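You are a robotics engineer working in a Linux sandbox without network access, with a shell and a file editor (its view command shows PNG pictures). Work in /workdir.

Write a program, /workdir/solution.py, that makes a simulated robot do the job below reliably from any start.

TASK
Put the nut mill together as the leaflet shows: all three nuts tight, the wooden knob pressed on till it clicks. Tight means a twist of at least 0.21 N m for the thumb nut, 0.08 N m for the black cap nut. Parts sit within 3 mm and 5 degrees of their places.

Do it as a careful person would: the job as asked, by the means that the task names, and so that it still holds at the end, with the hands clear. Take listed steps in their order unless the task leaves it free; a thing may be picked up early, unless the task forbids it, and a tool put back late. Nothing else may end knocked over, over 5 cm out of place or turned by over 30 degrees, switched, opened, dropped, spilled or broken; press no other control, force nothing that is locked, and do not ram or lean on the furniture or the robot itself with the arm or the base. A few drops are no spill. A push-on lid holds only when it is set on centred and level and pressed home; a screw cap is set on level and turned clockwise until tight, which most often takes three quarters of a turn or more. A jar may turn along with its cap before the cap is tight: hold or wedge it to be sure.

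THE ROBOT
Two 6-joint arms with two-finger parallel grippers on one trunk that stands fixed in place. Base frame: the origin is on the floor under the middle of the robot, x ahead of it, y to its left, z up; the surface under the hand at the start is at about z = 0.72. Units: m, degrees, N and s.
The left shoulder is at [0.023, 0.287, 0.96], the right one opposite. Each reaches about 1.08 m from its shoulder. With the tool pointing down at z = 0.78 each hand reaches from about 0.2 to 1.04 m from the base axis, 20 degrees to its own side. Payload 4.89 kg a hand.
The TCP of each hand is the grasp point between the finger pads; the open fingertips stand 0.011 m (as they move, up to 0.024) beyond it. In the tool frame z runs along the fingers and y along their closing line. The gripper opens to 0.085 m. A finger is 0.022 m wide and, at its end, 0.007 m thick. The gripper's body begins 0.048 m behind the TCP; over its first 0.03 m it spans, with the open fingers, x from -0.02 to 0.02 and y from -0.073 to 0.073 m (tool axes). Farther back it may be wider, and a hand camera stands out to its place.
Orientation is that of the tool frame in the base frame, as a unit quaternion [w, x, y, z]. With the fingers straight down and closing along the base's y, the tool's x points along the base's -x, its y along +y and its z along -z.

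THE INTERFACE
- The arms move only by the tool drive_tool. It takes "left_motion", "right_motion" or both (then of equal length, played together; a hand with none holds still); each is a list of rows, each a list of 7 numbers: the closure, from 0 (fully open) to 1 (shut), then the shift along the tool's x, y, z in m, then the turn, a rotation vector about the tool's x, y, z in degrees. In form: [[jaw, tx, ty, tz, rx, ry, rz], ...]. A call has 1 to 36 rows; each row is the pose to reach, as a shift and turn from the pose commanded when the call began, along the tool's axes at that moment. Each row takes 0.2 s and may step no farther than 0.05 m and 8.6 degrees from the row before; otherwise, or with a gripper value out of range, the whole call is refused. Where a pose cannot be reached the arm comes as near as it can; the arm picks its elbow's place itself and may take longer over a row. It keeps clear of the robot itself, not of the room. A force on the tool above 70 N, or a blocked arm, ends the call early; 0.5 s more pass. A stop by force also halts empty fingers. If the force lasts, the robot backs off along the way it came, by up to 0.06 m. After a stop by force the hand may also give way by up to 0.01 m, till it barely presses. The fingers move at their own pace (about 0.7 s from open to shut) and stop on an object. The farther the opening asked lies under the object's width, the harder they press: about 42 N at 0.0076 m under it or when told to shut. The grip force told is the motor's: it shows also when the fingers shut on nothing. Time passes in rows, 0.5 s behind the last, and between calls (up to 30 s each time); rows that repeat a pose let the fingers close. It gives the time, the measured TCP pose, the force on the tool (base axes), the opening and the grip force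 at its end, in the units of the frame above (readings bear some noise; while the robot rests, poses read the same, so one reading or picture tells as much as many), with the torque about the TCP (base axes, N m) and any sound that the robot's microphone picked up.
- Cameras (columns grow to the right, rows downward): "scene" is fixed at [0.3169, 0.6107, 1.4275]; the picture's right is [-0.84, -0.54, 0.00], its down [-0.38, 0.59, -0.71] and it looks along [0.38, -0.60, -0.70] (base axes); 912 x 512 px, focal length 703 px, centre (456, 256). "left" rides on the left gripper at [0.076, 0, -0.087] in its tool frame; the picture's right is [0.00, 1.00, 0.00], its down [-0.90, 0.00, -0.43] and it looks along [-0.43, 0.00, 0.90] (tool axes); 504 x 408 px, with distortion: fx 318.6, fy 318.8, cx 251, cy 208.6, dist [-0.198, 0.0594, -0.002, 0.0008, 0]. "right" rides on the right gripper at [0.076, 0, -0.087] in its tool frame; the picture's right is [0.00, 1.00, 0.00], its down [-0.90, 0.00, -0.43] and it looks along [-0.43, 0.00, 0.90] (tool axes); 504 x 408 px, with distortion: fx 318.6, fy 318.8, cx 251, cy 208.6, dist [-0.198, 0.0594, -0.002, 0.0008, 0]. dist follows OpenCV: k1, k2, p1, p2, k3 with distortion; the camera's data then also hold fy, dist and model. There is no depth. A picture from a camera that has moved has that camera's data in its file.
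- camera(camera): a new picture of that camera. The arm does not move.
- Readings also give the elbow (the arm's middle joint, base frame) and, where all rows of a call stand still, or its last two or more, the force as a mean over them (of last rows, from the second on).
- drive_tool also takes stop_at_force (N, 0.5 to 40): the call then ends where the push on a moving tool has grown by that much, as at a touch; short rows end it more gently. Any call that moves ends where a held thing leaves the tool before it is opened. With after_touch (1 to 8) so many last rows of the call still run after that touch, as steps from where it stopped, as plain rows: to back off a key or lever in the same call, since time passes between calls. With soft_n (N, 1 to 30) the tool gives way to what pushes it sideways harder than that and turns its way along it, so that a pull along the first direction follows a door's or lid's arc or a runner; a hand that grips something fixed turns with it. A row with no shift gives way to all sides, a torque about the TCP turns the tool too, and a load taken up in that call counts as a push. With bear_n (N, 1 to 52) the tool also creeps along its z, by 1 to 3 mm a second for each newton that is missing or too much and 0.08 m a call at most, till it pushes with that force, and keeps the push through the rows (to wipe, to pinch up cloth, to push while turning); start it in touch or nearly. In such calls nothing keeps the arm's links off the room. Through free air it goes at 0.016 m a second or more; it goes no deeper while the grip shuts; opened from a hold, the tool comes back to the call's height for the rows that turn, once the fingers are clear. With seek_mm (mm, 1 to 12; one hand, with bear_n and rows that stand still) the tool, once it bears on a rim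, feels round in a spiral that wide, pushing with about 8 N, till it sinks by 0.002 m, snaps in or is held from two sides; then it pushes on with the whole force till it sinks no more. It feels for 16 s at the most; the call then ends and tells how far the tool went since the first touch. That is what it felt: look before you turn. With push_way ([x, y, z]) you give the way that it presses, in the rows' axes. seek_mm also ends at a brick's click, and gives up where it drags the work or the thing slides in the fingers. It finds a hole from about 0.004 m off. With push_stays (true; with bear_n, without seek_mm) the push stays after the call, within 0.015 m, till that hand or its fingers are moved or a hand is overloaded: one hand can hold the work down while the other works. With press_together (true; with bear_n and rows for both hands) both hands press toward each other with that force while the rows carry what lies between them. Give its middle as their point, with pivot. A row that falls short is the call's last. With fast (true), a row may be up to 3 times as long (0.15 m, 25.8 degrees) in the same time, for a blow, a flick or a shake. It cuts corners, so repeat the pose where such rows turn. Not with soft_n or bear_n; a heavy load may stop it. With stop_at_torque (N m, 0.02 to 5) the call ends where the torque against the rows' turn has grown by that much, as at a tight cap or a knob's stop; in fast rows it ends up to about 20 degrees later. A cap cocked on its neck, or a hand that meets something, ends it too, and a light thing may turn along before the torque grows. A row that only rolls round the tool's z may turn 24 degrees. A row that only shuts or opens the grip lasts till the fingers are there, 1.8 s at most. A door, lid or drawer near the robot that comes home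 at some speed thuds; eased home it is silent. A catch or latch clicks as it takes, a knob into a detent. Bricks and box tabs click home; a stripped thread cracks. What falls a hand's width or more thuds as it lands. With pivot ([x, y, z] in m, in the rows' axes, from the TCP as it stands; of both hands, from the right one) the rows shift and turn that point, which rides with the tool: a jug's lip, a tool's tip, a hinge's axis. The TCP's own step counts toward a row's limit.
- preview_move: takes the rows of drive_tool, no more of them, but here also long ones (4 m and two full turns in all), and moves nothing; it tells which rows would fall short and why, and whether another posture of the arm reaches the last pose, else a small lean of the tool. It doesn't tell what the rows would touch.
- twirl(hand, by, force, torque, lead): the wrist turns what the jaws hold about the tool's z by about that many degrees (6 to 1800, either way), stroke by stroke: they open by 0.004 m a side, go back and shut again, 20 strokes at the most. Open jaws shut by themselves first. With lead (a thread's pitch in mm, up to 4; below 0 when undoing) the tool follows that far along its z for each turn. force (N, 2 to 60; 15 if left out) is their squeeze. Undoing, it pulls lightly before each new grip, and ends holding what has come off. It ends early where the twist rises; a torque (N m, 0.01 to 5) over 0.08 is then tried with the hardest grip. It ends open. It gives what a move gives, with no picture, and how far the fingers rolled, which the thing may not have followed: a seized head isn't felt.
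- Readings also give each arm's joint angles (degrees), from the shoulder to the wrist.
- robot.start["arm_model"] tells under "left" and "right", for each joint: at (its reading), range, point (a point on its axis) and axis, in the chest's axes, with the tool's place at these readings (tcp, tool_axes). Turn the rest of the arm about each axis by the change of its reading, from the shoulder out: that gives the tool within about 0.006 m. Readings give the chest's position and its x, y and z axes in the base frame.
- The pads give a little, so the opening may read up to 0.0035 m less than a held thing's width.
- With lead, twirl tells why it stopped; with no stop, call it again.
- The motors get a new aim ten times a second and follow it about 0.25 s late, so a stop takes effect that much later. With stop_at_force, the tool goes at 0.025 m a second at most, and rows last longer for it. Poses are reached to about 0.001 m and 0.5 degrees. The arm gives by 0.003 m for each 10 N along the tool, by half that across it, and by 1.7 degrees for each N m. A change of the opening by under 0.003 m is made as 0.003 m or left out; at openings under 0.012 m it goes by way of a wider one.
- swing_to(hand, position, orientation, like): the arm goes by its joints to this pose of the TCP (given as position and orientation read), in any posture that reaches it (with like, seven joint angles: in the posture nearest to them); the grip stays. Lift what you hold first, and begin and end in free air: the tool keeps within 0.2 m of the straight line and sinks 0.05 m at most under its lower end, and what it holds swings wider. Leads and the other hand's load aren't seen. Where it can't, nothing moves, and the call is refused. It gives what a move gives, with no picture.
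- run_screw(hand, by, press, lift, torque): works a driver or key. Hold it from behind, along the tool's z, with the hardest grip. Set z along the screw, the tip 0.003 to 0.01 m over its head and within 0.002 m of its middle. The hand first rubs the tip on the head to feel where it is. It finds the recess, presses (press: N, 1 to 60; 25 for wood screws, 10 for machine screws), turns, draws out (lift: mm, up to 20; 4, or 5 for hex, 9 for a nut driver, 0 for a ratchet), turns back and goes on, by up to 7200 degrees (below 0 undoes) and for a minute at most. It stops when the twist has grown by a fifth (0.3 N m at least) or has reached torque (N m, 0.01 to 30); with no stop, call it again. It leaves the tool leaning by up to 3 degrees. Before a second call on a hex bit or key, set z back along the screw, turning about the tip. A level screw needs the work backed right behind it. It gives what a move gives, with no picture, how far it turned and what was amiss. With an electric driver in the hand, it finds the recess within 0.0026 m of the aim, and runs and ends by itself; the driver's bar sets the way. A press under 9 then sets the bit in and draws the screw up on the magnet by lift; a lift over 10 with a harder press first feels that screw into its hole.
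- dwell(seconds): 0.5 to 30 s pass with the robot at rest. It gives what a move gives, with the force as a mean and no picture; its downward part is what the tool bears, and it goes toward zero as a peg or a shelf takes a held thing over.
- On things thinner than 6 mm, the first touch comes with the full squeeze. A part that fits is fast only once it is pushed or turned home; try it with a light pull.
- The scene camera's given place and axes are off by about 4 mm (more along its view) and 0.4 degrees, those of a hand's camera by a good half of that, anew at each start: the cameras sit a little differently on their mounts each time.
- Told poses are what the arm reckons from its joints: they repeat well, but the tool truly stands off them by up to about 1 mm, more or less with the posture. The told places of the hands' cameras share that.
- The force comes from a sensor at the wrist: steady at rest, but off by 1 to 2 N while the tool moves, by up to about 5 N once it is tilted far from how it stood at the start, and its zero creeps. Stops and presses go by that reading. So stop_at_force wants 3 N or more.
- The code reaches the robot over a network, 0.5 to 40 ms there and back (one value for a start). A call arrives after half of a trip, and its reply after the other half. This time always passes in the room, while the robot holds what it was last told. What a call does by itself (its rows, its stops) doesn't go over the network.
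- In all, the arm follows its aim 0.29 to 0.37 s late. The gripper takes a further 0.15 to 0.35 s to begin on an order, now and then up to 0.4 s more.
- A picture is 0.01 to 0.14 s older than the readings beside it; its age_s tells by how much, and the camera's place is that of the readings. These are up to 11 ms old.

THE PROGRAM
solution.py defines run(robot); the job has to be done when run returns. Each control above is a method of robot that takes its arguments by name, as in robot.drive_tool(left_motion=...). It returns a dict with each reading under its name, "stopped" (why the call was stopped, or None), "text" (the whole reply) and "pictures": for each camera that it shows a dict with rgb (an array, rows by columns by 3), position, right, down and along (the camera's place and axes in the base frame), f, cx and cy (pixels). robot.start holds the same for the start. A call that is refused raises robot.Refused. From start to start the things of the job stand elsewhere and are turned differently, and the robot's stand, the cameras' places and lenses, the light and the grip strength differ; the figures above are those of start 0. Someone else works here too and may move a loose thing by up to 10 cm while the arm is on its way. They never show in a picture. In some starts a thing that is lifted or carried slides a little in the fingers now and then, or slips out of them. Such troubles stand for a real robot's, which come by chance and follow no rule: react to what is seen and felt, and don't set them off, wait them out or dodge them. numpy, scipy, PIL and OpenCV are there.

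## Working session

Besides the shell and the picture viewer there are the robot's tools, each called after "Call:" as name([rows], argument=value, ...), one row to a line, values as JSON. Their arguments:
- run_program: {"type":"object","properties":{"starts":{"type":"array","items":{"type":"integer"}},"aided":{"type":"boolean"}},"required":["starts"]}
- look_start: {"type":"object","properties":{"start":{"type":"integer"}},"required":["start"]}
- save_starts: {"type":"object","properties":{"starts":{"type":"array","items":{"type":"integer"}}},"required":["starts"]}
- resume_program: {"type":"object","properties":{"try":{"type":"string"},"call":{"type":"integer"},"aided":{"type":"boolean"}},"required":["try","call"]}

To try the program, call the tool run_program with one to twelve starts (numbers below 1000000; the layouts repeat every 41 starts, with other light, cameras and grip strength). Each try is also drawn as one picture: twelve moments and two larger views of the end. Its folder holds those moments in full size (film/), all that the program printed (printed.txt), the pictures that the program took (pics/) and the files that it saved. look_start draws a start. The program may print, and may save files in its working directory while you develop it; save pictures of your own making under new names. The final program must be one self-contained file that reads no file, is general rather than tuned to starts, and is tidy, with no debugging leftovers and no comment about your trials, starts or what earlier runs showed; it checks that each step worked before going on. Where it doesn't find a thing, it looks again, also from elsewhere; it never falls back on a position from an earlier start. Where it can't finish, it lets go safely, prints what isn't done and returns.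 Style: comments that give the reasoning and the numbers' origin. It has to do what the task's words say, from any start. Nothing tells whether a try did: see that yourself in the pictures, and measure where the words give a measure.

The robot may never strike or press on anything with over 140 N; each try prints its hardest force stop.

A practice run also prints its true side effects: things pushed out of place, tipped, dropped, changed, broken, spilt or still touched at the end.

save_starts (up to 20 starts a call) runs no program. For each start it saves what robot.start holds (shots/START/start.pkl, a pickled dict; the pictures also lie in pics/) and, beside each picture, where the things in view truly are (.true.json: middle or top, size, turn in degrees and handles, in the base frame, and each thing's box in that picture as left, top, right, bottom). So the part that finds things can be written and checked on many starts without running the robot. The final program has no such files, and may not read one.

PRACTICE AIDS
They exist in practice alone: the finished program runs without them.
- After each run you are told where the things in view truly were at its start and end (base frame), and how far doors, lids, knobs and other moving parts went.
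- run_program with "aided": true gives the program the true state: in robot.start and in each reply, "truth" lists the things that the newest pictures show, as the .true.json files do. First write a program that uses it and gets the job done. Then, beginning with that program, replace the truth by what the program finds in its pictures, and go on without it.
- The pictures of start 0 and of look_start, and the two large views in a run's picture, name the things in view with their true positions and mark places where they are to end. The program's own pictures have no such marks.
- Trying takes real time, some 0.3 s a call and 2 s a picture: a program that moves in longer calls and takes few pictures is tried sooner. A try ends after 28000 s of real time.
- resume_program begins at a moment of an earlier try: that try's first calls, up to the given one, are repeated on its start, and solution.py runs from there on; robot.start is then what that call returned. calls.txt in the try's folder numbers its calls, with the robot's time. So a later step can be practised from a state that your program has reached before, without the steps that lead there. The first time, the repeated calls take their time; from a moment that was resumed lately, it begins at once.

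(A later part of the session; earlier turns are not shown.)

```bash
cd /workdir && cat src/80_handling.py
```

```text
# ---------------------------------------------------------------- taking parts and putting them down

def workable(bench, part, plan):
    """Whether the arm has a clear way for every leg of the plan."""
    arm, grip, things = plan.arm, plan.grip, bench.obstacles(part)
    take, leave = plan.start @ grip.pose, plan.way @ grip.pose
    straight = between(take, take @ STANDOFF, 0.01) + between(leave[-1], leave[-1] @ STANDOFF, 0.01)
    straight += [pose for a, b in zip(leave, leave[1:]) for pose in between(a, b, 0.01)]
    above = leave[0] if len(leave) > 1 else shift(z=0.025) @ leave[0]
    return (arm.reaches(straight) and clearance(arm_balls(arm.side, np.array(straight), grip.opening), things).min() > MM
            and bench.way(arm, take, above, grip.width, Thing(part.shape, inverse(grip.pose)), things)
            and bench.way(arm, arm.aim, take @ STANDOFF, grip.opening, None, things + [part]))


def first_workable(bench, part, choice, source, goal):
    return next((plan for plan in itertools.islice(plans(bench.arms, choice, source, goal), 30)
                 if workable(bench, part, plan)), None)


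def holds(arm, width):
    """Whether the jaws have shut on something this wide; the pads give by up to 3.5 mm."""
    return max(MM, width - 4 * MM) < arm.gap < width + 3 * MM


def close_in(arm, tool):
    """Moves the open jaws round something, and stops if a finger lands on anything."""
    arm.move(tool, step=5 * MM, stop_at_force=8)
    if apart(arm.pose, tool)[0] > 3 * MM:
        raise Trouble("a finger met something")


def fit_load(arm, view, slack, change=np.eye(4), along=Z):
    """Fits the held part to the hand's own picture; gives its pose in the tool's frame and the score.

    slack (x, y, z in mm, swing in degrees) and change count between the pads, with z toward `along`."""
    shape, pads = arm.load.shape, shift(z=fingertip(arm.gap) - 6 * MM) @ swing(Z, along)
    wobble = 2 if shape.radius > 0.045 else 0.05  # a small part is too short to show a slight tilt
    start = view.tool @ pads @ change @ inverse(pads) @ arm.load.pose
    pose, score = fit(shape, start, [view], (*slack[:3], wobble, max(wobble, slack[3]), wobble), at=view.tool @ pads)
    return inverse(view.tool) @ pose, score


def refit_load(arm, view):
    """Corrects the held part's pose. One picture hardly tells how far off a thing is, so it is only
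    asked what may have happened: nothing, a slide along gravity, or a swing between the pads."""
    downs = [unit(-tool[2, :3] * (1, 0, 1)) for tool in (view.tool, arm.taken)]
    step = np.degrees(3 * MM / arm.load.shape.radius)
    moves = [fit_load(arm, view, (0.4, 0.5, 1, 2), shift(z=far * MM), down)
             for down in downs[:1 + (angle_between(*downs) > 15)] for far in range(-4, 11, 2)]
    moves += [fit_load(arm, view, (0.4, 0.5, 0.4, step), turn(Y, k * step)) for k in range(-8, 9) if abs(k * step) < 35]
    (pose, score), (moved, better) = fit_load(arm, view, (0.3, 0.5, 0.3, 0)), max(moves, key=lambda pair: pair[1])
    if max(score, better) > 0.15:
        arm.load.pose = moved if better > 1.15 * score + 0.03 else pose


def pick(bench, part, plan):
    arm, grip = plan.arm, plan.grip
    bench.go(arm, plan.start @ grip.pose @ STANDOFF, grip.opening)
    # A last look, since someone may have moved the part. Until it is in the hand it counts as lost.
    others, view = bench.besides(part), arm.look()
    part.pose, score = fit(part.shape, plan.start, [view], (1, 1, 0.05, 0.05, 0.05, 0.05), others)
    part.score = 0.0
    if score < 0.15 or colour_match(part, [view], others) < 0.15:
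        raise Trouble(f"the {part.shape.name} isn't where it was")
    close_in(arm, part.pose @ grip.pose)
    arm.set_jaws(0)
    if not holds(arm, grip.width):
        raise Trouble(f"the jaws missed the {part.shape.name}")
    bench.held, part.score = part, score
    for each in bench.arms:
        each.sounds = ""
    arm.load, arm.grip, arm.taken = Thing(part.shape, inverse(arm.pose) @ part.pose), grip, arm.pose
    # The jaws may have pushed it aside, but it still rests at the same height.
    pose, score = fit_load(arm, arm.look(), (1.5, 1, 0.05, 0), along=unit(-arm.pose[2, :3] * (1, 0, 1)))
    if score > 0.15:
        arm.load.pose = pose


def carry(bench, arm, pose):
    """Brings the held part to this pose."""
    bench.go(arm, pose @ inverse(arm.load.pose))
    if not holds(arm, arm.grip.width):
        raise Trouble(f"the {arm.load.shape.name} slipped out")


def back_off(arm):
    """Draws the fingers straight back, as far as the arm can."""
    arm.drive(itertools.takewhile(arm.reaches, between(arm.aim, arm.aim @ STANDOFF, 0.015)))


def let_go(bench, arm):
    bench.held.pose = arm.pose @ arm.load.pose
    arm.set_jaws(arm.grip.opening)
    bench.held = arm.load = None
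    back_off(arm)


def put_down(bench, arm, pose):
    carry(bench, arm, shift(z=0.025) @ pose)
    arm.move(shift(z=-3 * MM) @ pose @ inverse(arm.load.pose), step=3 * MM, stop_at_force=5)
    let_go(bench, arm)


def recover(bench):
    """After trouble: puts a held part back where it was taken, and frees both hands."""
    for arm in sorted(bench.arms, key=lambda arm: arm is bench.busy):
        if arm.load and holds(arm, arm.grip.width):
            with contextlib.suppress(Trouble):
                put_down(bench, arm, bench.held.pose)
        if arm.load:
            # It has fallen, or has no way back and is set down on whatever is below.
            if holds(arm, arm.grip.width):
                arm.move(shift(z=TABLE_Z - arm.aim[2, 3]) @ arm.aim, step=5 * MM, stop_at_force=5)
            part = bench.held
            let_go(bench, arm)
            part.pose[2, 3], part.score = TABLE_Z, 0.0
        elif apart(arm.aim, PARKED[arm.side])[0] > 5 * MM:
            if arm.opening < arm.gap - MM:
                arm.set_jaws(arm.gap + 8 * MM)
            back_off(arm)
        if bench.busy:
            bench.park(arm)
    bench.busy = None


# ---------------------------------------------------------------- making room, and changing the grip

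# How far its axis leans when a round part lies on its side, from its taper.
LYING = {SHAFT: 96, KNOB: 85, BUSH: 90, COLLAR: 90, NUT: 90, CAP: 90}


def resting_places(bench, part, keep_out):
    """Poses in which the part can rest on a board with room round it: upright ones first, then by their room."""
    shape, skin = part.shape, skin_balls(Thing(part.shape, np.eye(4)))
    upright = [turn(Z, yaw) for yaw in range(0, 360 // (shape.folds or 360), 30) if shape is not SHAFT]
    lying = [turn(Z, toward) @ turn(Y, LYING[shape]) for toward in range(0, 360, 30) if shape in LYING]
    headlong = [turn(Y, 180)] if part.axis[2] < -0.7 else []  # it may need room before it can be turned over
    grid = np.array([shift(x * MM, y * MM, BOARD_TOP) for x in range(-120, 121, 20) for y in range(-80, 81, 20)])
    others, found = bench.besides(part) + keep_out, []
    for board, stance in itertools.product(bench.besides(bench.mill, *bench.loose(), *bench.mounted), upright + lying + headlong):
        stance = frame(-np.r_[apply(stance, shape.middle)[:2], np.min(shape.skin @ stance[2, :3])]) @ stance
        feet = placed(grid @ stance, skin[apply(stance, skin[:, :3])[:, 2] < 4 * MM])
        poses = board.pose @ grid[np.all(abs(feet[..., :2]) < (0.14, 0.095), (1, 2))] @ stance
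        # Lifted a little, it is clear of the board unless one of the board's pegs is in its way.
        poses = poses[clearance(placed(shift(z=6 * MM) @ poses, skin), [board], 6 * MM) > 5 * MM]
        room = clearance(placed(poses, skin[::3]), [thing for thing in others if thing is not board], 0.05, -np.inf)
        # Best is a roomy place within easy reach of both arms, but not toward the table's edge.
        x, y = poses[:, :2, 3].T
        merit = np.minimum(room, 0.04) - 0.06 * np.hypot(x - 0.5, y) - 0.25 * np.maximum(0, board.middle[0] - x)
        found += [(-round(stance[2, 2]), -merit[k], poses[k]) for k in np.argsort(-merit) if room[k] > 0.012][:1]
    return [pose for *_, pose in sorted(found, key=lambda place: place[:2])]


def firm_grips(shape):
    return [grip for grip in grips(shape) if grip.cost < LOOSE]


def set_aside(bench, part, source, goal=None, keep_out=()):
    """Moves a part to a free place: if possible, one from where it can be taken to the goal. Tells whether it did."""
    choice, options = grips(part.shape), []
    for pose in resting_places(bench, part, list(keep_out)):
        place = station_at(part.shape, pose, source.things)
        there = next(plans(bench.arms, choice, source, place), None)
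        if there:
            onward = next(plans(bench.arms, firm_grips(part.shape), place, goal), None) if goal else there
            options.append((there.cost + (onward.cost if onward else 100), place))
        if sum(cost < 100 for cost, _ in options) >= 4:
            break
    for _, place in sorted(options, key=lambda option: option[0]):
        plan = first_workable(bench, part, choice, source, place)
        if plan:
            pick(bench, part, plan)
            put_down(bench, plan.arm, plan.way[-1])
            return True
    return False


def clear_away(bench, part, keep_out):
    bench.locate(part)
    if not set_aside(bench, part, station_at(part.shape, part.pose, bench.obstacles(part)), keep_out=keep_out):
        raise Trouble(f"the {part.shape.name} is in the way and can't be moved")


def take(bench, part, ways, keep_out=()):
    """Takes a part with a grip that can bring it along one of the ways. Gives the plan.

    If no grip suits both ends, the part is first set down some other way; if there is no room for the
    fingers, its nearest neighbour is moved."""
    for _ in range(4):
        things = bench.obstacles(part)
        source, goal = station_at(part.shape, part.pose, things), Station(ways, things)
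        plan = first_workable(bench, part, firm_grips(part.shape), source, goal)
        if plan:
            pick(bench, part, plan)
            return plan
        if not set_aside(bench, part, source, goal, keep_out):
            gaps = {thing: thing.distance(skin_balls(part)[:, :3]).min() for thing in bench.loose(part)}
            if min(gaps.values(), default=1) > 0.1:
                break
            clear_away(bench, min(gaps, key=gaps.get), [*keep_out, Thing(part.shape, part.pose)])
        bench.locate(part)
    raise Trouble(f"no grip suits the {part.shape.name}")


# ---------------------------------------------------------------- putting parts in

def slide(arm, poses, slack):
    """Moves the held part through the poses by feel. Tells whether it got within `slack` of the last one;
    if not, it is back at the first."""
    way, to_tool = unit(poses[-1][:3, 3] - poses[-2][:3, 3]), inverse(arm.load.pose)
    rows = np.array(poses + [frame(2 * MM * way) @ poses[-1]]) @ to_tool  # 2 mm more, to be sure of the seat

    def short():
        return (poses[-1] - arm.pose @ arm.load.pose)[:3, 3] @ way

    def nearest():
        return np.argmin(np.linalg.norm(rows[:, :3, 3] - arm.pose[:3, 3], axis=1))

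    arm.drive(glide(arm.aim, rows[0], 4 * MM) + list(rows[1:]), stop_at_force=8)
    groped = False
    for _ in range(3):
        before = short()
        if before < slack or not holds(arm, arm.grip.width):
            break
        arm.press(way, 8, 3, seek_mm=3)
        groped = True
        if short() > before - 1.5 * MM:
            break
        # It has sunk into something: the rest of the way lies as far aside as the feeling led.
        aside = arm.pose[:3, 3] - rows[nearest(), :3, 3]
        rows = frame(aside - way * (aside @ way)) @ rows
        arm.drive(rows[min(nearest() + 1, len(rows) - 1):], stop_at_force=8)
    if not holds(arm, arm.grip.width):
        raise Trouble(f"the {arm.load.shape.name} slipped out")
    if groped and short() < slack:
        # The hand also gets lower when the part tips in the fingers and goes down beside its place.
        refit_load(arm, arm.look())
        part = arm.pose @ arm.load.pose
        if angle_between(part[:3, 2], poses[-1][:3, 2]) > 12 or apart(part, poses[-1])[0] > slack + 5 * MM:
            slack = -np.inf
    if short() < slack:
        return True
    arm.drive(rows[nearest()::-2])
    return False


def insert(bench, arm, host, way, slack):
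    """Brings the held part along a way that is given in the host's frame."""
    # A part with a key or two holes is tried a little turned, by 1 mm at its ends, if it doesn't go in.
    for skew in np.array([0, 1, -1]) * np.degrees(MM / arm.load.shape.radius):
        carry(bench, arm, host.pose @ way[0])
        view = arm.look()
        refit_load(arm, view)
        refit_host(bench, host, view, Thing(arm.load.shape, view.tool @ arm.load.pose))
        corners = host.pose @ way @ turn(Z, skew)
        if slide(arm, [pose for a, b in zip(corners, corners[1:]) for pose in between(a, b, 3 * MM)], slack):
            return
    raise Trouble(f"the {arm.load.shape.name} doesn't go in")


KNOB_SEAT = 85, 0, 12  # mm in the crank's frame


def place_crank(bench, pose):
    bench.part(CRANK).pose = pose
    if bench.part(KNOB) in bench.mounted:
        bench.part(KNOB).pose = pose @ frame(np.multiply(KNOB_SEAT, MM))


def refit_host(bench, host, view, *screens):
    """Corrects the pose of the mill, or that of the crank: it turns with the shaft, and sags by a few degrees."""
    if host is bench.mill:
        return bench.refit_mill(view, *screens)
    screens = [part for part in bench.mounted if part not in (host, bench.part(SHAFT))] + list(screens)
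    starts = [about(host.pose[:3, 3], turn(Z, angle)) @ host.pose for angle in (0, -4, 4, -8, 8)]
    pose, score = best_fit(CRANK, starts, [view], (1, 1, 0.05, 0.3, 1, 5), screens, (5, *FINE))
    if score < 0.15:
        raise Trouble("the crank isn't where it was")
    place_crank(bench, pose)


def height_above(bench, part, seat, view):
    """How far (m) the picture shows the part above its seat, or None if it doesn't show it there."""
    pose, score = fit(part.shape, seat, [view], (0.5, 0.5, 5, 2, 2, 1), bench.besides(part), at=seat)
    return pose[2, 3] - seat[2, 3] if score > 0.15 else None


def straight_down(seat, mouth, x=0):
    """The corners (mm) of the way to a seat that is so high, for a part that first meets something at `mouth`.
    From 24 mm above that, the camera still sees under the part."""
    return [(x, 0, z) for z in (mouth + 24, mouth + 6, seat)]


def mount(bench, part, corners, slack=4.5, host=None):
    """Lowers a part through the corners (mm, in the frame of the mill or of another host) onto its seat,
    unless it is there, and checks that it sits there.

    slack: from within so many mm it drops into place by itself, so the fingers needn't fit in all the way."""
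    host = host or bench.mill
    if part in bench.mounted:
        return
    bench.locate(part)
    off = apply(inverse(host.pose), part.pose[:3, 3]) / MM - corners[-1]
    if np.linalg.norm(off[:2]) > 3.5 or abs(off[2]) > 2.5:
        way = np.array([frame(np.multiply(corner, MM)) for corner in corners])
        spins = 4 if part.shape is CRANK else part.shape.folds or 24
        ends = np.array([way[0], shift(z=(slack - 1) * MM) @ way[-1]])
        plan = take(bench, part, np.array([host.pose @ ends @ turn(Z, 360 * k / spins) for k in range(spins)]))
        way = way @ frame(axes=(inverse(host.pose) @ plan.way[-1])[:3, :3])
        insert(bench, plan.arm, host, way, slack * MM)
        let_go(bench, plan.arm)
        view = plan.arm.look()
        refit_host(bench, host, view, part)
        height = height_above(bench, part, host.pose @ way[-1], view)
        if height is None or height > max(slack, 4.5) * MM:
            raise Trouble(f"the {part.shape.name} doesn't sit right")
        part.pose = host.pose @ way[-1]
    bench.mounted.append(part)
```

```bash
cd /workdir && cat src/90_job.py
```

```text
# ---------------------------------------------------------------- working on parts that are in the mill

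def easiest(bench, arms, options, gaps, things):
    """Arms with options that they can carry out, the easiest first. An option is a list of tool poses."""
    costs = np.array([strain(arm.side, options, gaps, things).max(1) for arm in arms])
    for side, k in zip(*np.unravel_index(np.argsort(costs, axis=None)[:np.isfinite(costs).sum()], costs.shape)):
        yield arms[side], options[k]


def go_to_easiest(bench, options, gaps, things):
    """Brings a hand to the first pose of the easiest option; gives the arm and the option."""
    for arm, poses in itertools.islice(easiest(bench, bench.arms, np.array(options), gaps, things), 20):
        if bench.try_to_go(arm, poses[0], gaps[0]):
            return arm, poses
    raise Trouble("neither hand gets there")


# Tool poses, seen from the tip of the shut fingers.
POKES = [turn(Z, toward) @ turn(Y, lean) @ turn(Z, roll - toward) @ DOWN @ shift(z=-fingertip(0))
         for lean in (0, 15, 30) for toward in range(0, 360, 45 if lean else 360) for roll in range(0, 360, 45)]


def from_above(width):
    """Grips across something upright, seen from the floor that it stands on; the pads' lower corners stay 2.5 mm over that."""
    return [shift(z=(2.5 + 11 * np.sin(np.radians(abs(lean)))) * MM) @ turn(Y, lean) @ DOWN @ shift(z=-fingertip(width))
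            for lean in (0, 15, -15, 30, -30)]


# ---------------------------------------------------------------- the drawer

DRAWER_HOME = shift(0, -5.5 * MM, 10 * MM)
LANE = Shape("drawer's lane", [box(-60, 60, -200, -60, 9, 70), box(-25, 25, -225, -190, 20, 70)], 20)


def drawer_pose(inside, lift, dip=0):
    """The drawer in the mill's frame with its back so many mm inside the opening and over its floor, dipped by some degrees."""
    return shift(0, (inside - 59.8) * MM, (10 + lift) * MM) @ turn(X, -dip) @ shift(y=-54 * MM)


def insert_drawer(bench):
    """Puts the drawer in as far as the finger inside it allows: then it is more than half in and can't tip out."""
    drawer, mill = bench.part(DRAWER), bench.mill
    lane = Thing(LANE, mill.pose)
    for part in bench.loose(drawer):
        if clearance(skin_balls(part), [lane], table=-np.inf) < 0:
            clear_away(bench, part, [lane])
    bench.locate(drawer)
    # It has 4.4 mm of play in height. It enters with its back dipped, which keeps its front above the boards' pegs.
    way = np.array([drawer_pose(-10, 20, 4), drawer_pose(-10, 1.8, 4), drawer_pose(16, 1.8, 4), drawer_pose(36, 2.2),
                    drawer_pose(64, 1.5)])
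    arm = take(bench, drawer, (mill.pose @ way)[None], [lane]).arm
    insert(bench, arm, mill, way, 4 * MM)
    let_go(bench, arm)
    drawer.pose = mill.pose @ drawer_pose(64, 0)
    bench.mounted.append(drawer)


def fit_drawer(bench):
    drawer, mill = bench.part(DRAWER), bench.mill
    if drawer not in bench.mounted:
        insert_drawer(bench)
    # The knob's end is 86 mm before the drawer's middle; the shut fingers are up to 14 mm thick on that side.
    start, end = (apply(inverse(mill.pose), drawer.pose[:3, 3])[1] - 0.112, DRAWER_HOME[1, 3] - 0.1)
    options = [[mill.pose @ shift(0, y, 0.029) @ poke for y in (start, end)] for poke in POKES]
    arm, (first, last) = go_to_easiest(bench, options, (0,), bench.obstacles(drawer))
    inward = mill.pose[:3, 1]
    arm.move(frame(0.012 * inward) @ last, step=2 * MM, stop_at_force=5)
    arm.move(frame(-0.015 * inward) @ arm.aim)
    drawer.pose = mill.pose @ DRAWER_HOME
    view = bench.look_at(arm, apply(drawer.pose, (0, -0.06, 0.03)), 0.25, aslant(unit(inward - 2 * Z), 0))
    bench.refit_mill(view)
    shifted = [shift(*(-out * MM * inward)) @ drawer.pose for out in range(0, 50, 5)]
    drawer.pose, score = max((fit(DRAWER, pose, [view], (0.5, 4, 0.05, 0.05, 0.05, 0.5), [mill], at=pose) for pose in shifted),
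                             key=lambda pair: pair[1])
    if score < 0.15:
        bench.mounted.remove(drawer)
    if score < 0.15 or apart(drawer.pose, mill.pose @ DRAWER_HOME)[0] > 2 * MM:
        raise Trouble("the drawer isn't shut")


# ---------------------------------------------------------------- what goes over the shaft

SHAFT_SEAT, SHAFT_TOP = 61, 201  # heights are in mm above the mill's underside


def along_shaft(bench, follow, centre, seat):
    """The corners of a way over the shaft, which leans by up to 5 degrees until the bush holds it:
    along its axis down to the height `follow`, then to the middle by the height `centre`, then to the seat."""
    views = bench.close_views(apply(bench.mill.pose, (0, 0, 0.16)), 0.22)
    bench.refit_mill(views[0])
    foot = bench.mill.pose @ shift(z=SHAFT_SEAT * MM)
    starts = [foot @ turn(Z, toward) @ turn(Y, lean) for lean, step in ((0, 360), (2.5, 60), (5, 30)) for toward in range(0, 360, step)]
    pose, score = best_fit(SHAFT, starts, views, (1, 1, 0.01, 1.5, 1.5, 0.01), bench.besides(bench.part(SHAFT)))
    shaft = inverse(bench.mill.pose) @ (pose if score > 0.12 else foot)
    tip, lower = (apply(shaft, (0, 0, (z - SHAFT_SEAT) * MM))[:2] / MM for z in (SHAFT_TOP, follow))
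    return [(*tip, SHAFT_TOP + 24), (*tip, SHAFT_TOP + 6), (*lower, follow), (0, 0, centre), (0, 0, seat)]


def fit_bridge(bench):
    mount(bench, bench.part(BRIDGE), along_shaft(bench, 174, 172, 146))  # the studs end at 169


def fit_bush(bench):
    mount(bench, bench.part(BUSH), along_shaft(bench, 170, 158, 146.5))  # the bridge's top is at 154


# ---------------------------------------------------------------- the nuts

PITCH = 1.25 * MM
NUT_WIDTH, NUT_OPENING = 0.0296, 0.038

# `grip` is the tool's pose at the start of a stroke, seen from the nut's seat; `span` the degrees that a stroke may have.
Twirl = collections.namedtuple("Twirl", "speed arm grip span step")


def best_twirl(arms, centre, things, other=None):
    """The arm and the grip that turn an upright nut fastest. `other`: the balls of the other arm, if it is near."""
    best = None
    for k, grip in enumerate(from_above(NUT_WIDTH)):
        # The robot allows 24 degrees a row for a roll about the tool's own axis, and 8.6 for any other turn.
        step, poses = 8 if k else 22, np.array([turn(Z, -angle) @ grip for angle in range(0, 360, 10)])
        for arm in arms:
            tools = frame(centre) @ poses
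            usable = np.isfinite(strain(arm.side, tools, (NUT_OPENING, NUT_WIDTH), things))
            usable &= posture(arm.side, tools @ STANDOFF)[0] > 2
            if other is not None:
                usable &= [gap_between(balls, other) > 15 * MM for balls in arm_balls(arm.side, tools, NUT_OPENING)]
            for first in np.flatnonzero(usable & ~np.roll(usable, 1)):
                span = 10 * (np.argmin(np.roll(usable, -first)) - 1)
                speed = span / (0.4 * span / step + 5)  # there and back at 0.2 s a row, and 5 s for the jaws
                if span >= 30 and (not best or speed > best.speed):
                    best = Twirl(speed, arm, poses[first], span, step)
        if best and best.span > 200:
            break
    return best


class Spanner:
    """A hand round a nut. Angles count clockwise from the start of the stroke."""

    def __init__(self, bench, twirl, nut, seat, angle=0, lead=PITCH):
        """Puts the open jaws round the nut, whose seat is so many mm high."""
        if not twirl:
            raise Trouble(f"neither hand can turn the {nut.shape.name}")
        self.arm, self.twirl, self.angle, self.lead = twirl.arm, twirl, angle, lead
        self.centre = np.r_[nut.pose[:2, 3], bench.mill.pose[2, 3] + seat * MM]
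        bench.go(self.arm, self.pose(angle) @ STANDOFF, NUT_OPENING)
        bench.refit_mill(self.arm.look())
        self.centre[:2] = nut.pose[:2, 3]
        close_in(self.arm, self.pose(angle))

    def pose(self, angle):
        # Each stroke follows the thread down to the same height; the pads are long enough for the nut at any height.
        return frame(self.centre + Z * self.lead * (self.twirl.span - angle) / 360) @ turn(Z, -angle) @ self.twirl.grip

    def turn_to(self, angle, **options):
        angle = np.clip(angle, 0, self.twirl.span)
        angles = np.linspace(self.angle, angle, 2 + int(abs(angle - self.angle) / self.twirl.step))
        stopped = self.arm.drive([self.pose(each) for each in angles[1:]], **options)
        self.angle = (15 - heading(self.arm.aim @ inverse(self.twirl.grip))) % 360 - 15 if stopped else angle
        return stopped

    def grip(self):
        self.arm.set_jaws(0)
        return holds(self.arm, NUT_WIDTH)

    def release(self):
        self.arm.set_jaws(NUT_OPENING)

    def twist(self):
        return self.arm.twist(self.centre)

    def stroke(self, torque):
        """Turns to the end of the stroke or until the twist has grown by `torque`: briskly while the nut runs
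        free, then in steps of 3 degrees. Gives the twist that falls away as the jaws open."""
        idle, wary = self.twist(), 0
        while self.angle < self.twirl.span - 1 and self.twist() - idle < torque:
            if wary:
                self.turn_to(self.angle + 3)
                wary -= self.twist() - idle < 0.05
            else:
                wary = 5 if self.turn_to(self.twirl.span, stop_at_torque=0.08) else 0
        loaded = self.twist()
        self.release()
        return loaded - self.twist()


def tighten(bench, twirl, nut, seat, least):
    """Screws a nut down to its seat (mm high) and to well over the least twist (N m) that counts as tight."""
    spanner, turned = Spanner(bench, twirl, nut, seat), 0
    while turned < 12 * 360:  # the threads have under 8 turns
        if not spanner.grip():
            bench.mounted.remove(nut)
            nut.score = 0.0
            raise Trouble(f"the {nut.shape.name} has come off")
        twist = spanner.stroke(least + 0.09)  # the reading is good to about 0.03 N m
        if twist > least + 0.05:
            break
        turned += max(spanner.angle, 60)
        spanner.turn_to(0)
    else:
        raise Trouble(f"the {nut.shape.name} doesn't get tight")
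    back_off(spanner.arm)
    nut.pose[2, 3] = spanner.centre[2]
    height = height_above(bench, nut, nut.pose, spanner.arm.look())
    if height is not None and height > 5 * MM:  # it began 7 mm or more above its seat
        raise Trouble(f"the {nut.shape.name} is stuck on its thread")


def fit_thumb_nut(bench, index, x):
    nut = bench.part(NUT, index)
    mount(bench, nut, straight_down(161, 169, x), 2.5)  # it slides down the stud to where the thread begins
    centre = apply(bench.mill.pose, (x * MM, 0, 0.154))
    tighten(bench, best_twirl(bench.arms, centre, bench.obstacles(nut)), nut, 154, 0.21)


# ---------------------------------------------------------------- the crank, its cap nut and its knob

def square_shaft(bench):
    """Turns the shaft's square parallel to the mill. The jaws do that as they shut on it, unless they meet two
    corners; then they try again at another angle."""
    shaft, floor = bench.part(SHAFT), bench.mill.pose @ shift(z=0.176)
    options = [[floor @ turn(Z, spin) @ grip @ STANDOFF, floor @ turn(Z, spin) @ grip, floor @ turn(Z, spin + 24) @ grip]
               for grip in from_above(8.6 * MM) for spin in range(0, 360, 90)]
    arm, (_, *poses) = go_to_easiest(bench, options, (0.022, 8.6 * MM), bench.obstacles(shaft))
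    bench.refit_mill(arm.look())
    straight, askew = bench.mill.pose @ shift(z=0.176) @ inverse(floor) @ np.array(poses)
    for pose in (straight, askew):
        close_in(arm, pose)
        arm.set_jaws(0)
        squared = 7.8 * MM < arm.gap < 10 * MM  # 8.6 across the flats, 12.2 across the corners, 7.5 on the thread
        arm.drive(between(arm.aim, straight, 3 * MM))
        arm.set_jaws(0.022)
        if squared:
            return back_off(arm)
    raise Trouble("the shaft's square can't be felt")


def fit_crank(bench):
    square_shaft(bench)
    mount(bench, bench.part(CRANK), straight_down(176, SHAFT_TOP))


def find_crank(bench):
    """Looks which way the crank points; gives the degrees from the mill's x, counter-clockwise."""
    crank, hub = bench.part(CRANK), bench.mill.pose @ shift(z=0.176)
    view = bench.look_at(bench.arms[0], hub[:3, 3], 0.27, aslant(-Z, 14))
    bench.refit_mill(view)
    hub = bench.mill.pose @ shift(z=0.176)
    starts = [hub @ turn(Z, yaw) for yaw in range(0, 360, 6)]
    place_crank(bench, best_fit(CRANK, starts, [view], (0.5, 0.5, 0.05, 0.3, 3, 5), widths=(6, 3, 1.5, 0.6))[0])
    refit_host(bench, crank, view)
    return heading(inverse(hub) @ crank.pose)


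def block_crank(bench, centre, things):
    """Puts one hand's shut fingers into the crank's path, since the shaft would turn along with the cap nut.
    Gives the other hand's way to turn the nut."""
    pointing = heading(inverse(bench.mill.pose) @ bench.part(CRANK).pose)
    tools = [bench.mill.pose @ turn(Z, pointing - ahead) @ shift(0.072, 0, 0.177) @ turn(Y, lean) @ turn(Z, roll) @ DOWN
             @ shift(z=-fingertip(0)) for ahead in range(30, 331, 15) for lean in (45, 58) for roll in range(0, 360, 90)]
    options, found = np.array([[tool @ STANDOFF, tool] for tool in tools]), []
    for arm in bench.arms:
        for _, poses in itertools.islice(easiest(bench, [arm], options, (0,), bench.obstacles()), 0, 60, 3):
            twirl = best_twirl([bench.other(arm)], centre, things, arm_balls(arm.side, poses[1], 0))
            if twirl:
                found.append((twirl, arm, poses))
    for twirl, arm, (outside, inside) in sorted(found, key=lambda option: -option[0].speed)[:10]:
        if bench.try_to_go(arm, outside, 0):
            close_in(arm, inside)
            bench.busy = arm
            return twirl
    raise Trouble("neither hand can hold the crank")


def fit_cap(bench):
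    cap = bench.part(CAP)
    mount(bench, cap, straight_down(196, SHAFT_TOP), 2.5)
    find_crank(bench)
    things = bench.obstacles(cap, bench.part(CRANK))
    twirl = block_crank(bench, apply(bench.mill.pose, (0, 0, 0.188)), things)
    tighten(bench, twirl, cap, 188, 0.08)
    bench.park(twirl.arm)
    back_off(bench.busy)
    bench.busy = None


def point_crank(bench):
    """Turns the crank by its cap nut until it points along the mill's x, as in the leaflet."""
    cap, crank = bench.part(CAP), bench.part(CRANK)
    for _ in range(6):
        off = find_crank(bench)
        if abs(off) < 2.5:
            return
        twirl = best_twirl(bench.arms, cap.pose[:3, 3], bench.obstacles(cap, crank))
        spanner = Spanner(bench, twirl, cap, 188, 0 if off > 0 or not twirl else twirl.span, 0)
        start = spanner.angle
        if spanner.grip():
            spanner.turn_to(start + off)
        spanner.release()
        back_off(spanner.arm)
        place_crank(bench, about(crank.pose[:3, 3], turn(Z, start - spanner.angle)) @ crank.pose)
    raise Trouble("the crank doesn't stay where it is put")


def fit_knob(bench):
    """The crank points along the mill's length by now, so that the push on its end lands within the base plate."""
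    def clicked():
        return any(word in arm.sounds for arm in bench.arms for word in ("click", "snap"))

    knob, (x, _, seat) = bench.part(KNOB), KNOB_SEAT
    find_crank(bench)
    mount(bench, knob, straight_down(seat, seat + 15, x), 9, bench.part(CRANK))  # it needs only to stand on the pin
    if clicked():
        return
    top = apply(knob.pose, (0, 0, 0.036))
    options = [[frame(top + above * Z) @ poke for above in (0.03, 0)] for poke in POKES]
    arm, (above, pressed) = go_to_easiest(bench, options, (0,), bench.obstacles(knob))
    arm.move(pressed, step=3 * MM, stop_at_force=5)
    for force in (12, 20, 28, 36, 44, 52):  # push fits take 5 to 45 N
        if not clicked():
            arm.press(-Z, force, 8)
    for _ in range(2):  # the first move only takes the load off the arm, which has given way
        arm.move(above)
    if not clicked():
        raise Trouble("the knob doesn't click")


def centre_shaft(bench):
    """The work on the knob levers the shaft to one side of its play. The jaws bring it back
    to the middle as they shut on the cap nut from two sides."""
    cap, crank = bench.part(CAP), bench.part(CRANK)
    spanner = Spanner(bench, best_twirl(bench.arms, cap.pose[:3, 3], bench.obstacles(cap, crank)), cap, 188, lead=0)
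    for angle in (0, 90):
        spanner.turn_to(angle)
        spanner.grip()
        spanner.release()
    back_off(spanner.arm)


# ---------------------------------------------------------------- the job

# The leaflet's steps in their order.
STEPS = [
    ("find the parts", Bench.survey),
    ("drawer", fit_drawer),
    ("grinding ring", lambda bench: mount(bench, bench.part(RING), straight_down(80, 92))),
    ("hopper", lambda bench: mount(bench, bench.part(HOPPER), straight_down(91.5, 104))),
    ("grinding shaft", lambda bench: mount(bench, bench.part(SHAFT), straight_down(SHAFT_SEAT, 126))),
    ("bridge", fit_bridge),
    ("first thumb nut", lambda bench: fit_thumb_nut(bench, 0, 63)),
    ("second thumb nut", lambda bench: fit_thumb_nut(bench, 1, -63)),
    ("bush", fit_bush),
    ("collar", lambda bench: mount(bench, bench.part(COLLAR), straight_down(164, SHAFT_TOP))),
    ("crank", fit_crank),
    ("cap nut", fit_cap),
    ("crank turned for the knob", point_crank),
    ("knob", fit_knob),
    ("shaft centred", centre_shaft),
    ("crank as in the leaflet", point_crank)]


def persist(bench, name, step, tries=5):
    """Does a step; after trouble it frees the hands, looks where the mill is and begins the step again."""
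    for attempt in range(tries):
        try:
            if attempt:
                recover(bench)
                if bench.mill:
                    bench.check_mill()
            step(bench)
            return True
        except Trouble as trouble:
            print(f"{name}: {trouble}")
    return False


def run(robot):
    bench = Bench(robot)
    for number, (name, step) in enumerate(STEPS):
        if not persist(bench, name, step):
            print("Not done:", ", ".join(name for name, _ in STEPS[number:]))
            with contextlib.suppress(Trouble):
                recover(bench)
            break
    else:
        print("The nut mill is put together.")
    for arm in bench.arms:
        with contextlib.suppress(Trouble):
            bench.park(arm)
```

```bash
cd /workdir && cat vl.py ed.py tl.sh par.sh; echo ------; cat t12.py; echo -----; cat t50.py; echo -----; cat t45.py; echo ----; cat t47.py; ls runs
```

```text
"""helpers for the views.pkl logs"""
import glob,pickle,sys,os,time
exec(''.join(open(f).read() for f in sorted(glob.glob('/workdir/src/[0-9]*.py'))))
from mont import mont
np.set_printoptions(precision=1,suppress=True,linewidth=170)
BYNAME={s.name:s for s in (MILL,LEFT_BOARD,RIGHT_BOARD,DRAWER,RING,HOPPER,SHAFT,BRIDGE,NUT,BUSH,COLLAR,CRANK,CAP,KNOB)}
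NAMES={'bush':'white bush','collar':'blue collar','cap nut':'black cap nut','crank':'mill crank','hopper':'red hopper','drawer':'catch drawer','bridge':'black bridge','knob':'wooden knob','parts board':'mill parts board'}
def runs(pat='*'): return sorted(os.path.dirname(f) for f in glob.glob('/workdir/runs/%s/views.pkl'%pat))
def entries(run):
    if isinstance(run,int): run=runs('*_start%d'%run)[-1]
    elif '/' not in run: run='/workdir/runs/'+run
    f=open(run+'/views.pkl','rb'); out=[]
    while True:
        try: out.append(pickle.load(f))
        except (EOFError,pickle.UnpicklingError): return out
def view(e,mount=None,gain=None):
    v=View(dict(e['meta'],rgb=cv2.imdecode(e['png'],1)),e['pose'],e['mount'] if mount is None else mount,e['gain'] if gain is None else gain,e['gap']); v.n=e['n']; return v
def things(e): return [Thing(BYNAME[n],p.copy()) for n,p,m in e['things']]
def truth(e,name,near=None):
    c=[t for t in e['truth'] if t['name']==NAMES.get(name,name)]
    return min(c,key=lambda t:0 if near is None else np.linalg.norm(near-t['centre'])) if c else None
def p6(pose): return unscrew(pose)*np.repeat((1000,57.296),3)
def draw(view,things,scale=2,crop=None,others=(),gamma=.7,size=None,label=None):
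    im=(255*(view.rgb[...,::-1]/255)**gamma).astype(np.uint8)
    im=cv2.resize(im,None,fx=scale,fy=scale,interpolation=cv2.INTER_CUBIC)
    for t in things:
        P,T,w=outline_in(view,t,[o for o in others if o is not t])
        px=(view.pixels(apply(t.pose,P))+.5)*scale-.5
        for (u,v),ww in zip(px,w): cv2.circle(im,(int(u*16),int(v*16)),12,(0,255,0) if ww>.8 else (255,0,255),-1,cv2.LINE_AA,4)
    if crop:
        c=(view.pixels(things[0].middle)*scale).astype(int); h=int(crop*scale/2)
        im=cv2.copyMakeBorder(im,h,h,h,h,0); c=np.clip(c,0,view.size*scale).astype(int); im=im[c[1]:c[1]+2*h,c[0]:c[0]+2*h]
    if size: im=cv2.resize(im,(size,size*im.shape[0]//im.shape[1]),interpolation=cv2.INTER_AREA)
    im=cv2.rotate(im,cv2.ROTATE_180)
    if label: cv2.putText(im,label,(4,16),0,.5,(0,255,255),1,cv2.LINE_AA)
    return im
def sheet(ims,cols,path='/workdir/v/a.png'):
    ims=list(ims)+[ims[0]*0]*(-len(ims)%cols); cv2.imwrite(path,np.vstack([np.hstack(ims[k:k+cols]) for k in range(0,len(ims),cols)]))
class _R:
    start={s+k:v for s in('left','right') for k,v in dict(_position=(0.42,.45 if s=='left' else -.45,1.0),_orientation=(0,0,1,0),_finger_gap=.0854).items()}
def bench_at(e):
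    b=Bench(_R); b.things=things(e); b.mill=b.things[0]; b.mounted=[t for t,x in zip(b.things,e['things']) if x[2]]
    b.leaflet=[Thing(LEAFLET, shift(b.mill.middle[0] + 0.28, b.mill.middle[1], TABLE_Z))]
    return b
def why(b,part,plan):
    arm, grip, things = plan.arm, plan.grip, b.obstacles(part)
    take, leave = plan.start @ grip.pose, plan.way @ grip.pose
    straight = between(take, take @ STANDOFF, 0.01) + between(leave[-1], leave[-1] @ STANDOFF, 0.01)
    straight += [pose for a, c in zip(leave, leave[1:]) for pose in between(a, c, 0.01)]
    above = leave[0] if len(leave) > 1 else shift(z=0.025) @ leave[0]
    L=Thing(part.shape, inverse(grip.pose))
    return dict(reach=arm.reaches(straight),clear='%.1f'%(1000*clearance(arm_balls(arm.side, np.array(straight), grip.opening), things).min()),carry=bool(b.way(arm, take, above, grip.width,L , things)),
       ends=1000*clearance(arm_balls(arm.side,np.array([take,above]),grip.width,L),things),come=bool(b.way(arm, arm.aim, take @ STANDOFF, grip.opening, None, things + [part])))
def edit(p,pairs):
    s=open(p).read()
    for a,b in pairs:
        assert s.count(a)==1,(s.count(a),a)
        s=s.replace(a,b)
    open(p,'w').write(s)
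def between(p,start,end,new):
    """replace from the line starting with `start` up to (not including) `end`"""
    s=open(p).read(); assert s.count(start)==1,(s.count(start),start)
    i=s.index(start); j=s.index(end,i+1) if end else len(s)
    open(p,'w').write(s[:i]+new+s[j:])
#!/bin/bash
# tl.sh RUN_START from [to]: trace excerpt
f=$(ls -d runs/*_start$1 | tail -1)/trace.txt; [[ $1 == *_* ]] && f=runs/$1/trace.txt
sed -n "/===== $2/,/^ *$2.* cpu /p" $f | sed -e 's/stopped in row \([0-9]*\) ([a-z]* hand): the /r\1 /' -e 's/; th.*//' -e 's/  */ /g' -e 's/\[ /[/g' -e 's/ \]/]/g' -e 's/fit_[a-z_]*\///' -e 's/mount\///' -e 's/take\/pick\/pick/pick/' -e 's/locate\/look_closely\/look_at/closely/' -e 's/changed by as much as was asked//' | grep -v "^ view" | cut -c1-${3:-170}
#!/bin/bash
export OMP_NUM_THREADS=1 OPENBLAS_NUM_THREADS=1; python $1 h0 > v/o1.txt 2>&1 & python $1 h1 > v/o2.txt 2>&1; wait; sort -s -n -k1,1 v/o1.txt v/o2.txt | cut -c1-${2:-130}
------
from t11 import *
def side(s,hand,L,T,m):
    n=hand[0]+'board'; t0=time.time()
    mount=NOMINAL_MOUNT.copy(); gain=np.ones(3); E=[e for e in L if e['name']=='survey' and e['hand']==hand]; vs=[logview(e,mount,gain) for e in E]
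    sg=1 if hand=='left' else -1; c=m.middle[:2]+(0,.28*sg)
    b=Search(vs,c-.12,c+.12,[m]).find(SH[n]); calibrate(mount,[b,m],vs); face(b,vs,[m]); (b.score<.25 or abs(wrap(heading(b.pose)+90))>30) and print(s,err(b,T,n))
    P=apply(b.pose,np.random.uniform((-.13,-.09,.008),(.13,.09,.008),(200,3)))
    gain[:]=PINE_RGB/np.median(np.vstack([sample(v.rgb,v.pixels(P))[sample(v.unblocked,v.pixels(P))>.99] for v in vs]),0)
    vs=[logview(e,mount,gain) for e in E]
    S=Search(vs,b.middle[:2]-(.19,.22),b.middle[:2]+(.2,.22),[m,b]); out={n:b.pose,'mill':m.pose,'mount':mount,'gain':gain}
    for k in ('hopper','drawer','ring','shaft') if hand=='left' else ('bridge','crank','bush','collar','nut','nut2','cap','knob'):
        t0=time.time(); th=S.find(SH[k.rstrip('2')],[b.pose@shift(-.016,-.0663,.008)]*(k=='shaft')); S.known.append(th); out[k]=th.pose; line=err(th,T,k.rstrip('2'))
        t=min((t for n,t in T if n==k.rstrip('2')),key=lambda t:np.linalg.norm(th.middle-t['centre']))
        tilt=angle_between(th.axis,Z); tilt=min(tilt,180-tilt) if k in('collar',) else tilt
        bad=np.linalg.norm(th.middle-t['centre'])>.003 or abs(tilt-t['tilt'])>6 or th.score<.3
        if bad or len(sys.argv)>1: print(s,'BAD' if bad else '   ',line,'%.1fs'%(time.time()-t0))
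    return out
if __name__=='__main__':
  for s in STARTS[int(sys.argv.pop()[1:])::2] if sys.argv[1][0]=='h' else map(int,sys.argv[1:]):
    L=load(s); T=alltruth(L); m=from_truth('mill',dict(T)['mill'])
    pickle.dump({h:side(s,h,L,T,m) for h in('right','left')},open('v/found%d.pkl'%s,'wb'))
-----
from vl import *
E=entries(104); e=E[20]; b=bench_at(e); R=[x for x in E if x['side']=='right'][-1]
views=[view(x,R['mount'],R['gain']) for x in E[3:9]]
board=b.part(RIGHT_BOARD); known=[b.mill,board,b.part(BRIDGE),b.part(CRANK)]
S=Search(views,board.middle[:2]-(0.2,0.22),board.middle[:2]+(0.2,0.22),known)
for poses in itertools.islice(S.proposals(BUSH),10):
    c=time.process_time(); t=settle(BUSH,poses,views,known); print(apply(poses[0],BUSH.middle)*1000,'%.2f'%t.score,t.middle*1000,t.axis,'col %.2f rests %.2f'%(colour_match(t,views),rests(t,known)),'%.1fs'%(time.process_time()-c))
-----
from vl import *
import types
pairs=pickle.load(open('v/pairs.pkl','rb'))
def tr(e,v,shape,pose):
    t=truth(e,shape.name,apply(pose,shape.middle))
    return apply(inverse(v.tool),t['centre'])*1000 if t else np.full(3,np.nan)
for s,A,B in sorted(pairs,key=lambda p:p[1]['load'][0]):
    shape=BYNAME[A['load'][0]]; va,vb=view(A),view(B); L=A['load'][1]
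    u,_,vt=np.linalg.svd(L[:3,:3]); L=frame(L[:3,3],u@vt)
    ta=tr(A,va,shape,va.tool@L); tb=tr(B,vb,shape,vb.tool@L)
    m=lambda L:apply(L,shape.middle)*1000
    if shape is NUT and va.tool[2,2]<-.9: L=shift(z=(ta-m(L))[2]*MM*.8)@L
    arm=types.SimpleNamespace(load=Thing(shape,L),gap=A['gap'],taken=va.tool)
    pose,sc=fit_load(arm,va,(1.5,1,.05,0),along=unit(-va.tool[2,:3]*(1,0,1)))
    La=pose if sc>.15 else L
    def go(L0):
        arm.load=Thing(shape,L0); refit_load(arm,vb); e=vb.tool[:3,:3]@(m(arm.load.pose)-tb)
        return '%.1f/%.1f/%.0fd'%(np.hypot(*e[:2]),e[2],apart(La,arm.load.pose)[1])
    c=time.process_time(); r=go(La); c=time.process_time()-c
    g=unit(-vb.tool[2,:3]*(1,0,1))
    print('%-9s'%shape.name[-9:],s,B['n'],'a %.2f'%sc,'plain',r,' slid4',go(frame(-4*MM*g)@La),'%.1fs'%c,flush=True)
----
from vl import *
for r in runs('021*'):
    E=entries(r)
    for k,e in enumerate(E):
        if e['load'] and e['load'][0]=='grinding ring' and e['where'].endswith('insert'):
            t=truth(e,'grinding ring'); v=view(e); P=v.tool@e['load'][1]; m=truth(e,'mill body')
            print(r[-8:],e['n'],'believed',round(heading(P),1),'truth',t and t['yaw'],'err %.1f'%(((heading(P)-t['yaw'])+90)%180-90) if t else '', 'mill',m and m['yaw'],round(heading(e['things'][0][1]),1))
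ims=[]
for s,n in ((89,32),(89,33),(89,36),(89,38),(89,44),(89,45)):
    E=entries(s); e=E[n]; v=view(e); T=[Thing(BYNAME[e['load'][0]],v.tool@e['load'][1])] if e['load'] else [t for t in things(E[n+1 if n>40 else 34]) if t.shape is RING]
    ims.append(draw(v,T,scale=2.5,crop=260,label='%d %d'%(s,n)))
sheet(ims,3)
004_start1
005_start1
006_start20
007_start5
008_start0
008_start11
008_start3
008_start7
009_start9
010_start20
010_start33
011_start5
012_start5
013_start5
014_start5
015_start5
016_start5
017_start5
018_start41
018_start42
018_start44
018_start63
019_start43
019_start45
019_start46
019_start47
019_start48
019_start49
019_start50
019_start51
019_start52
019_start53
019_start54
019_start55
020_start56
020_start57
020_start58
020_start60
020_start61
020_start65
020_start66
020_start67
021_start104
021_start111
021_start120
021_start121
021_start82
021_start85
021_start88
021_start89
021_start92
021_start96
```

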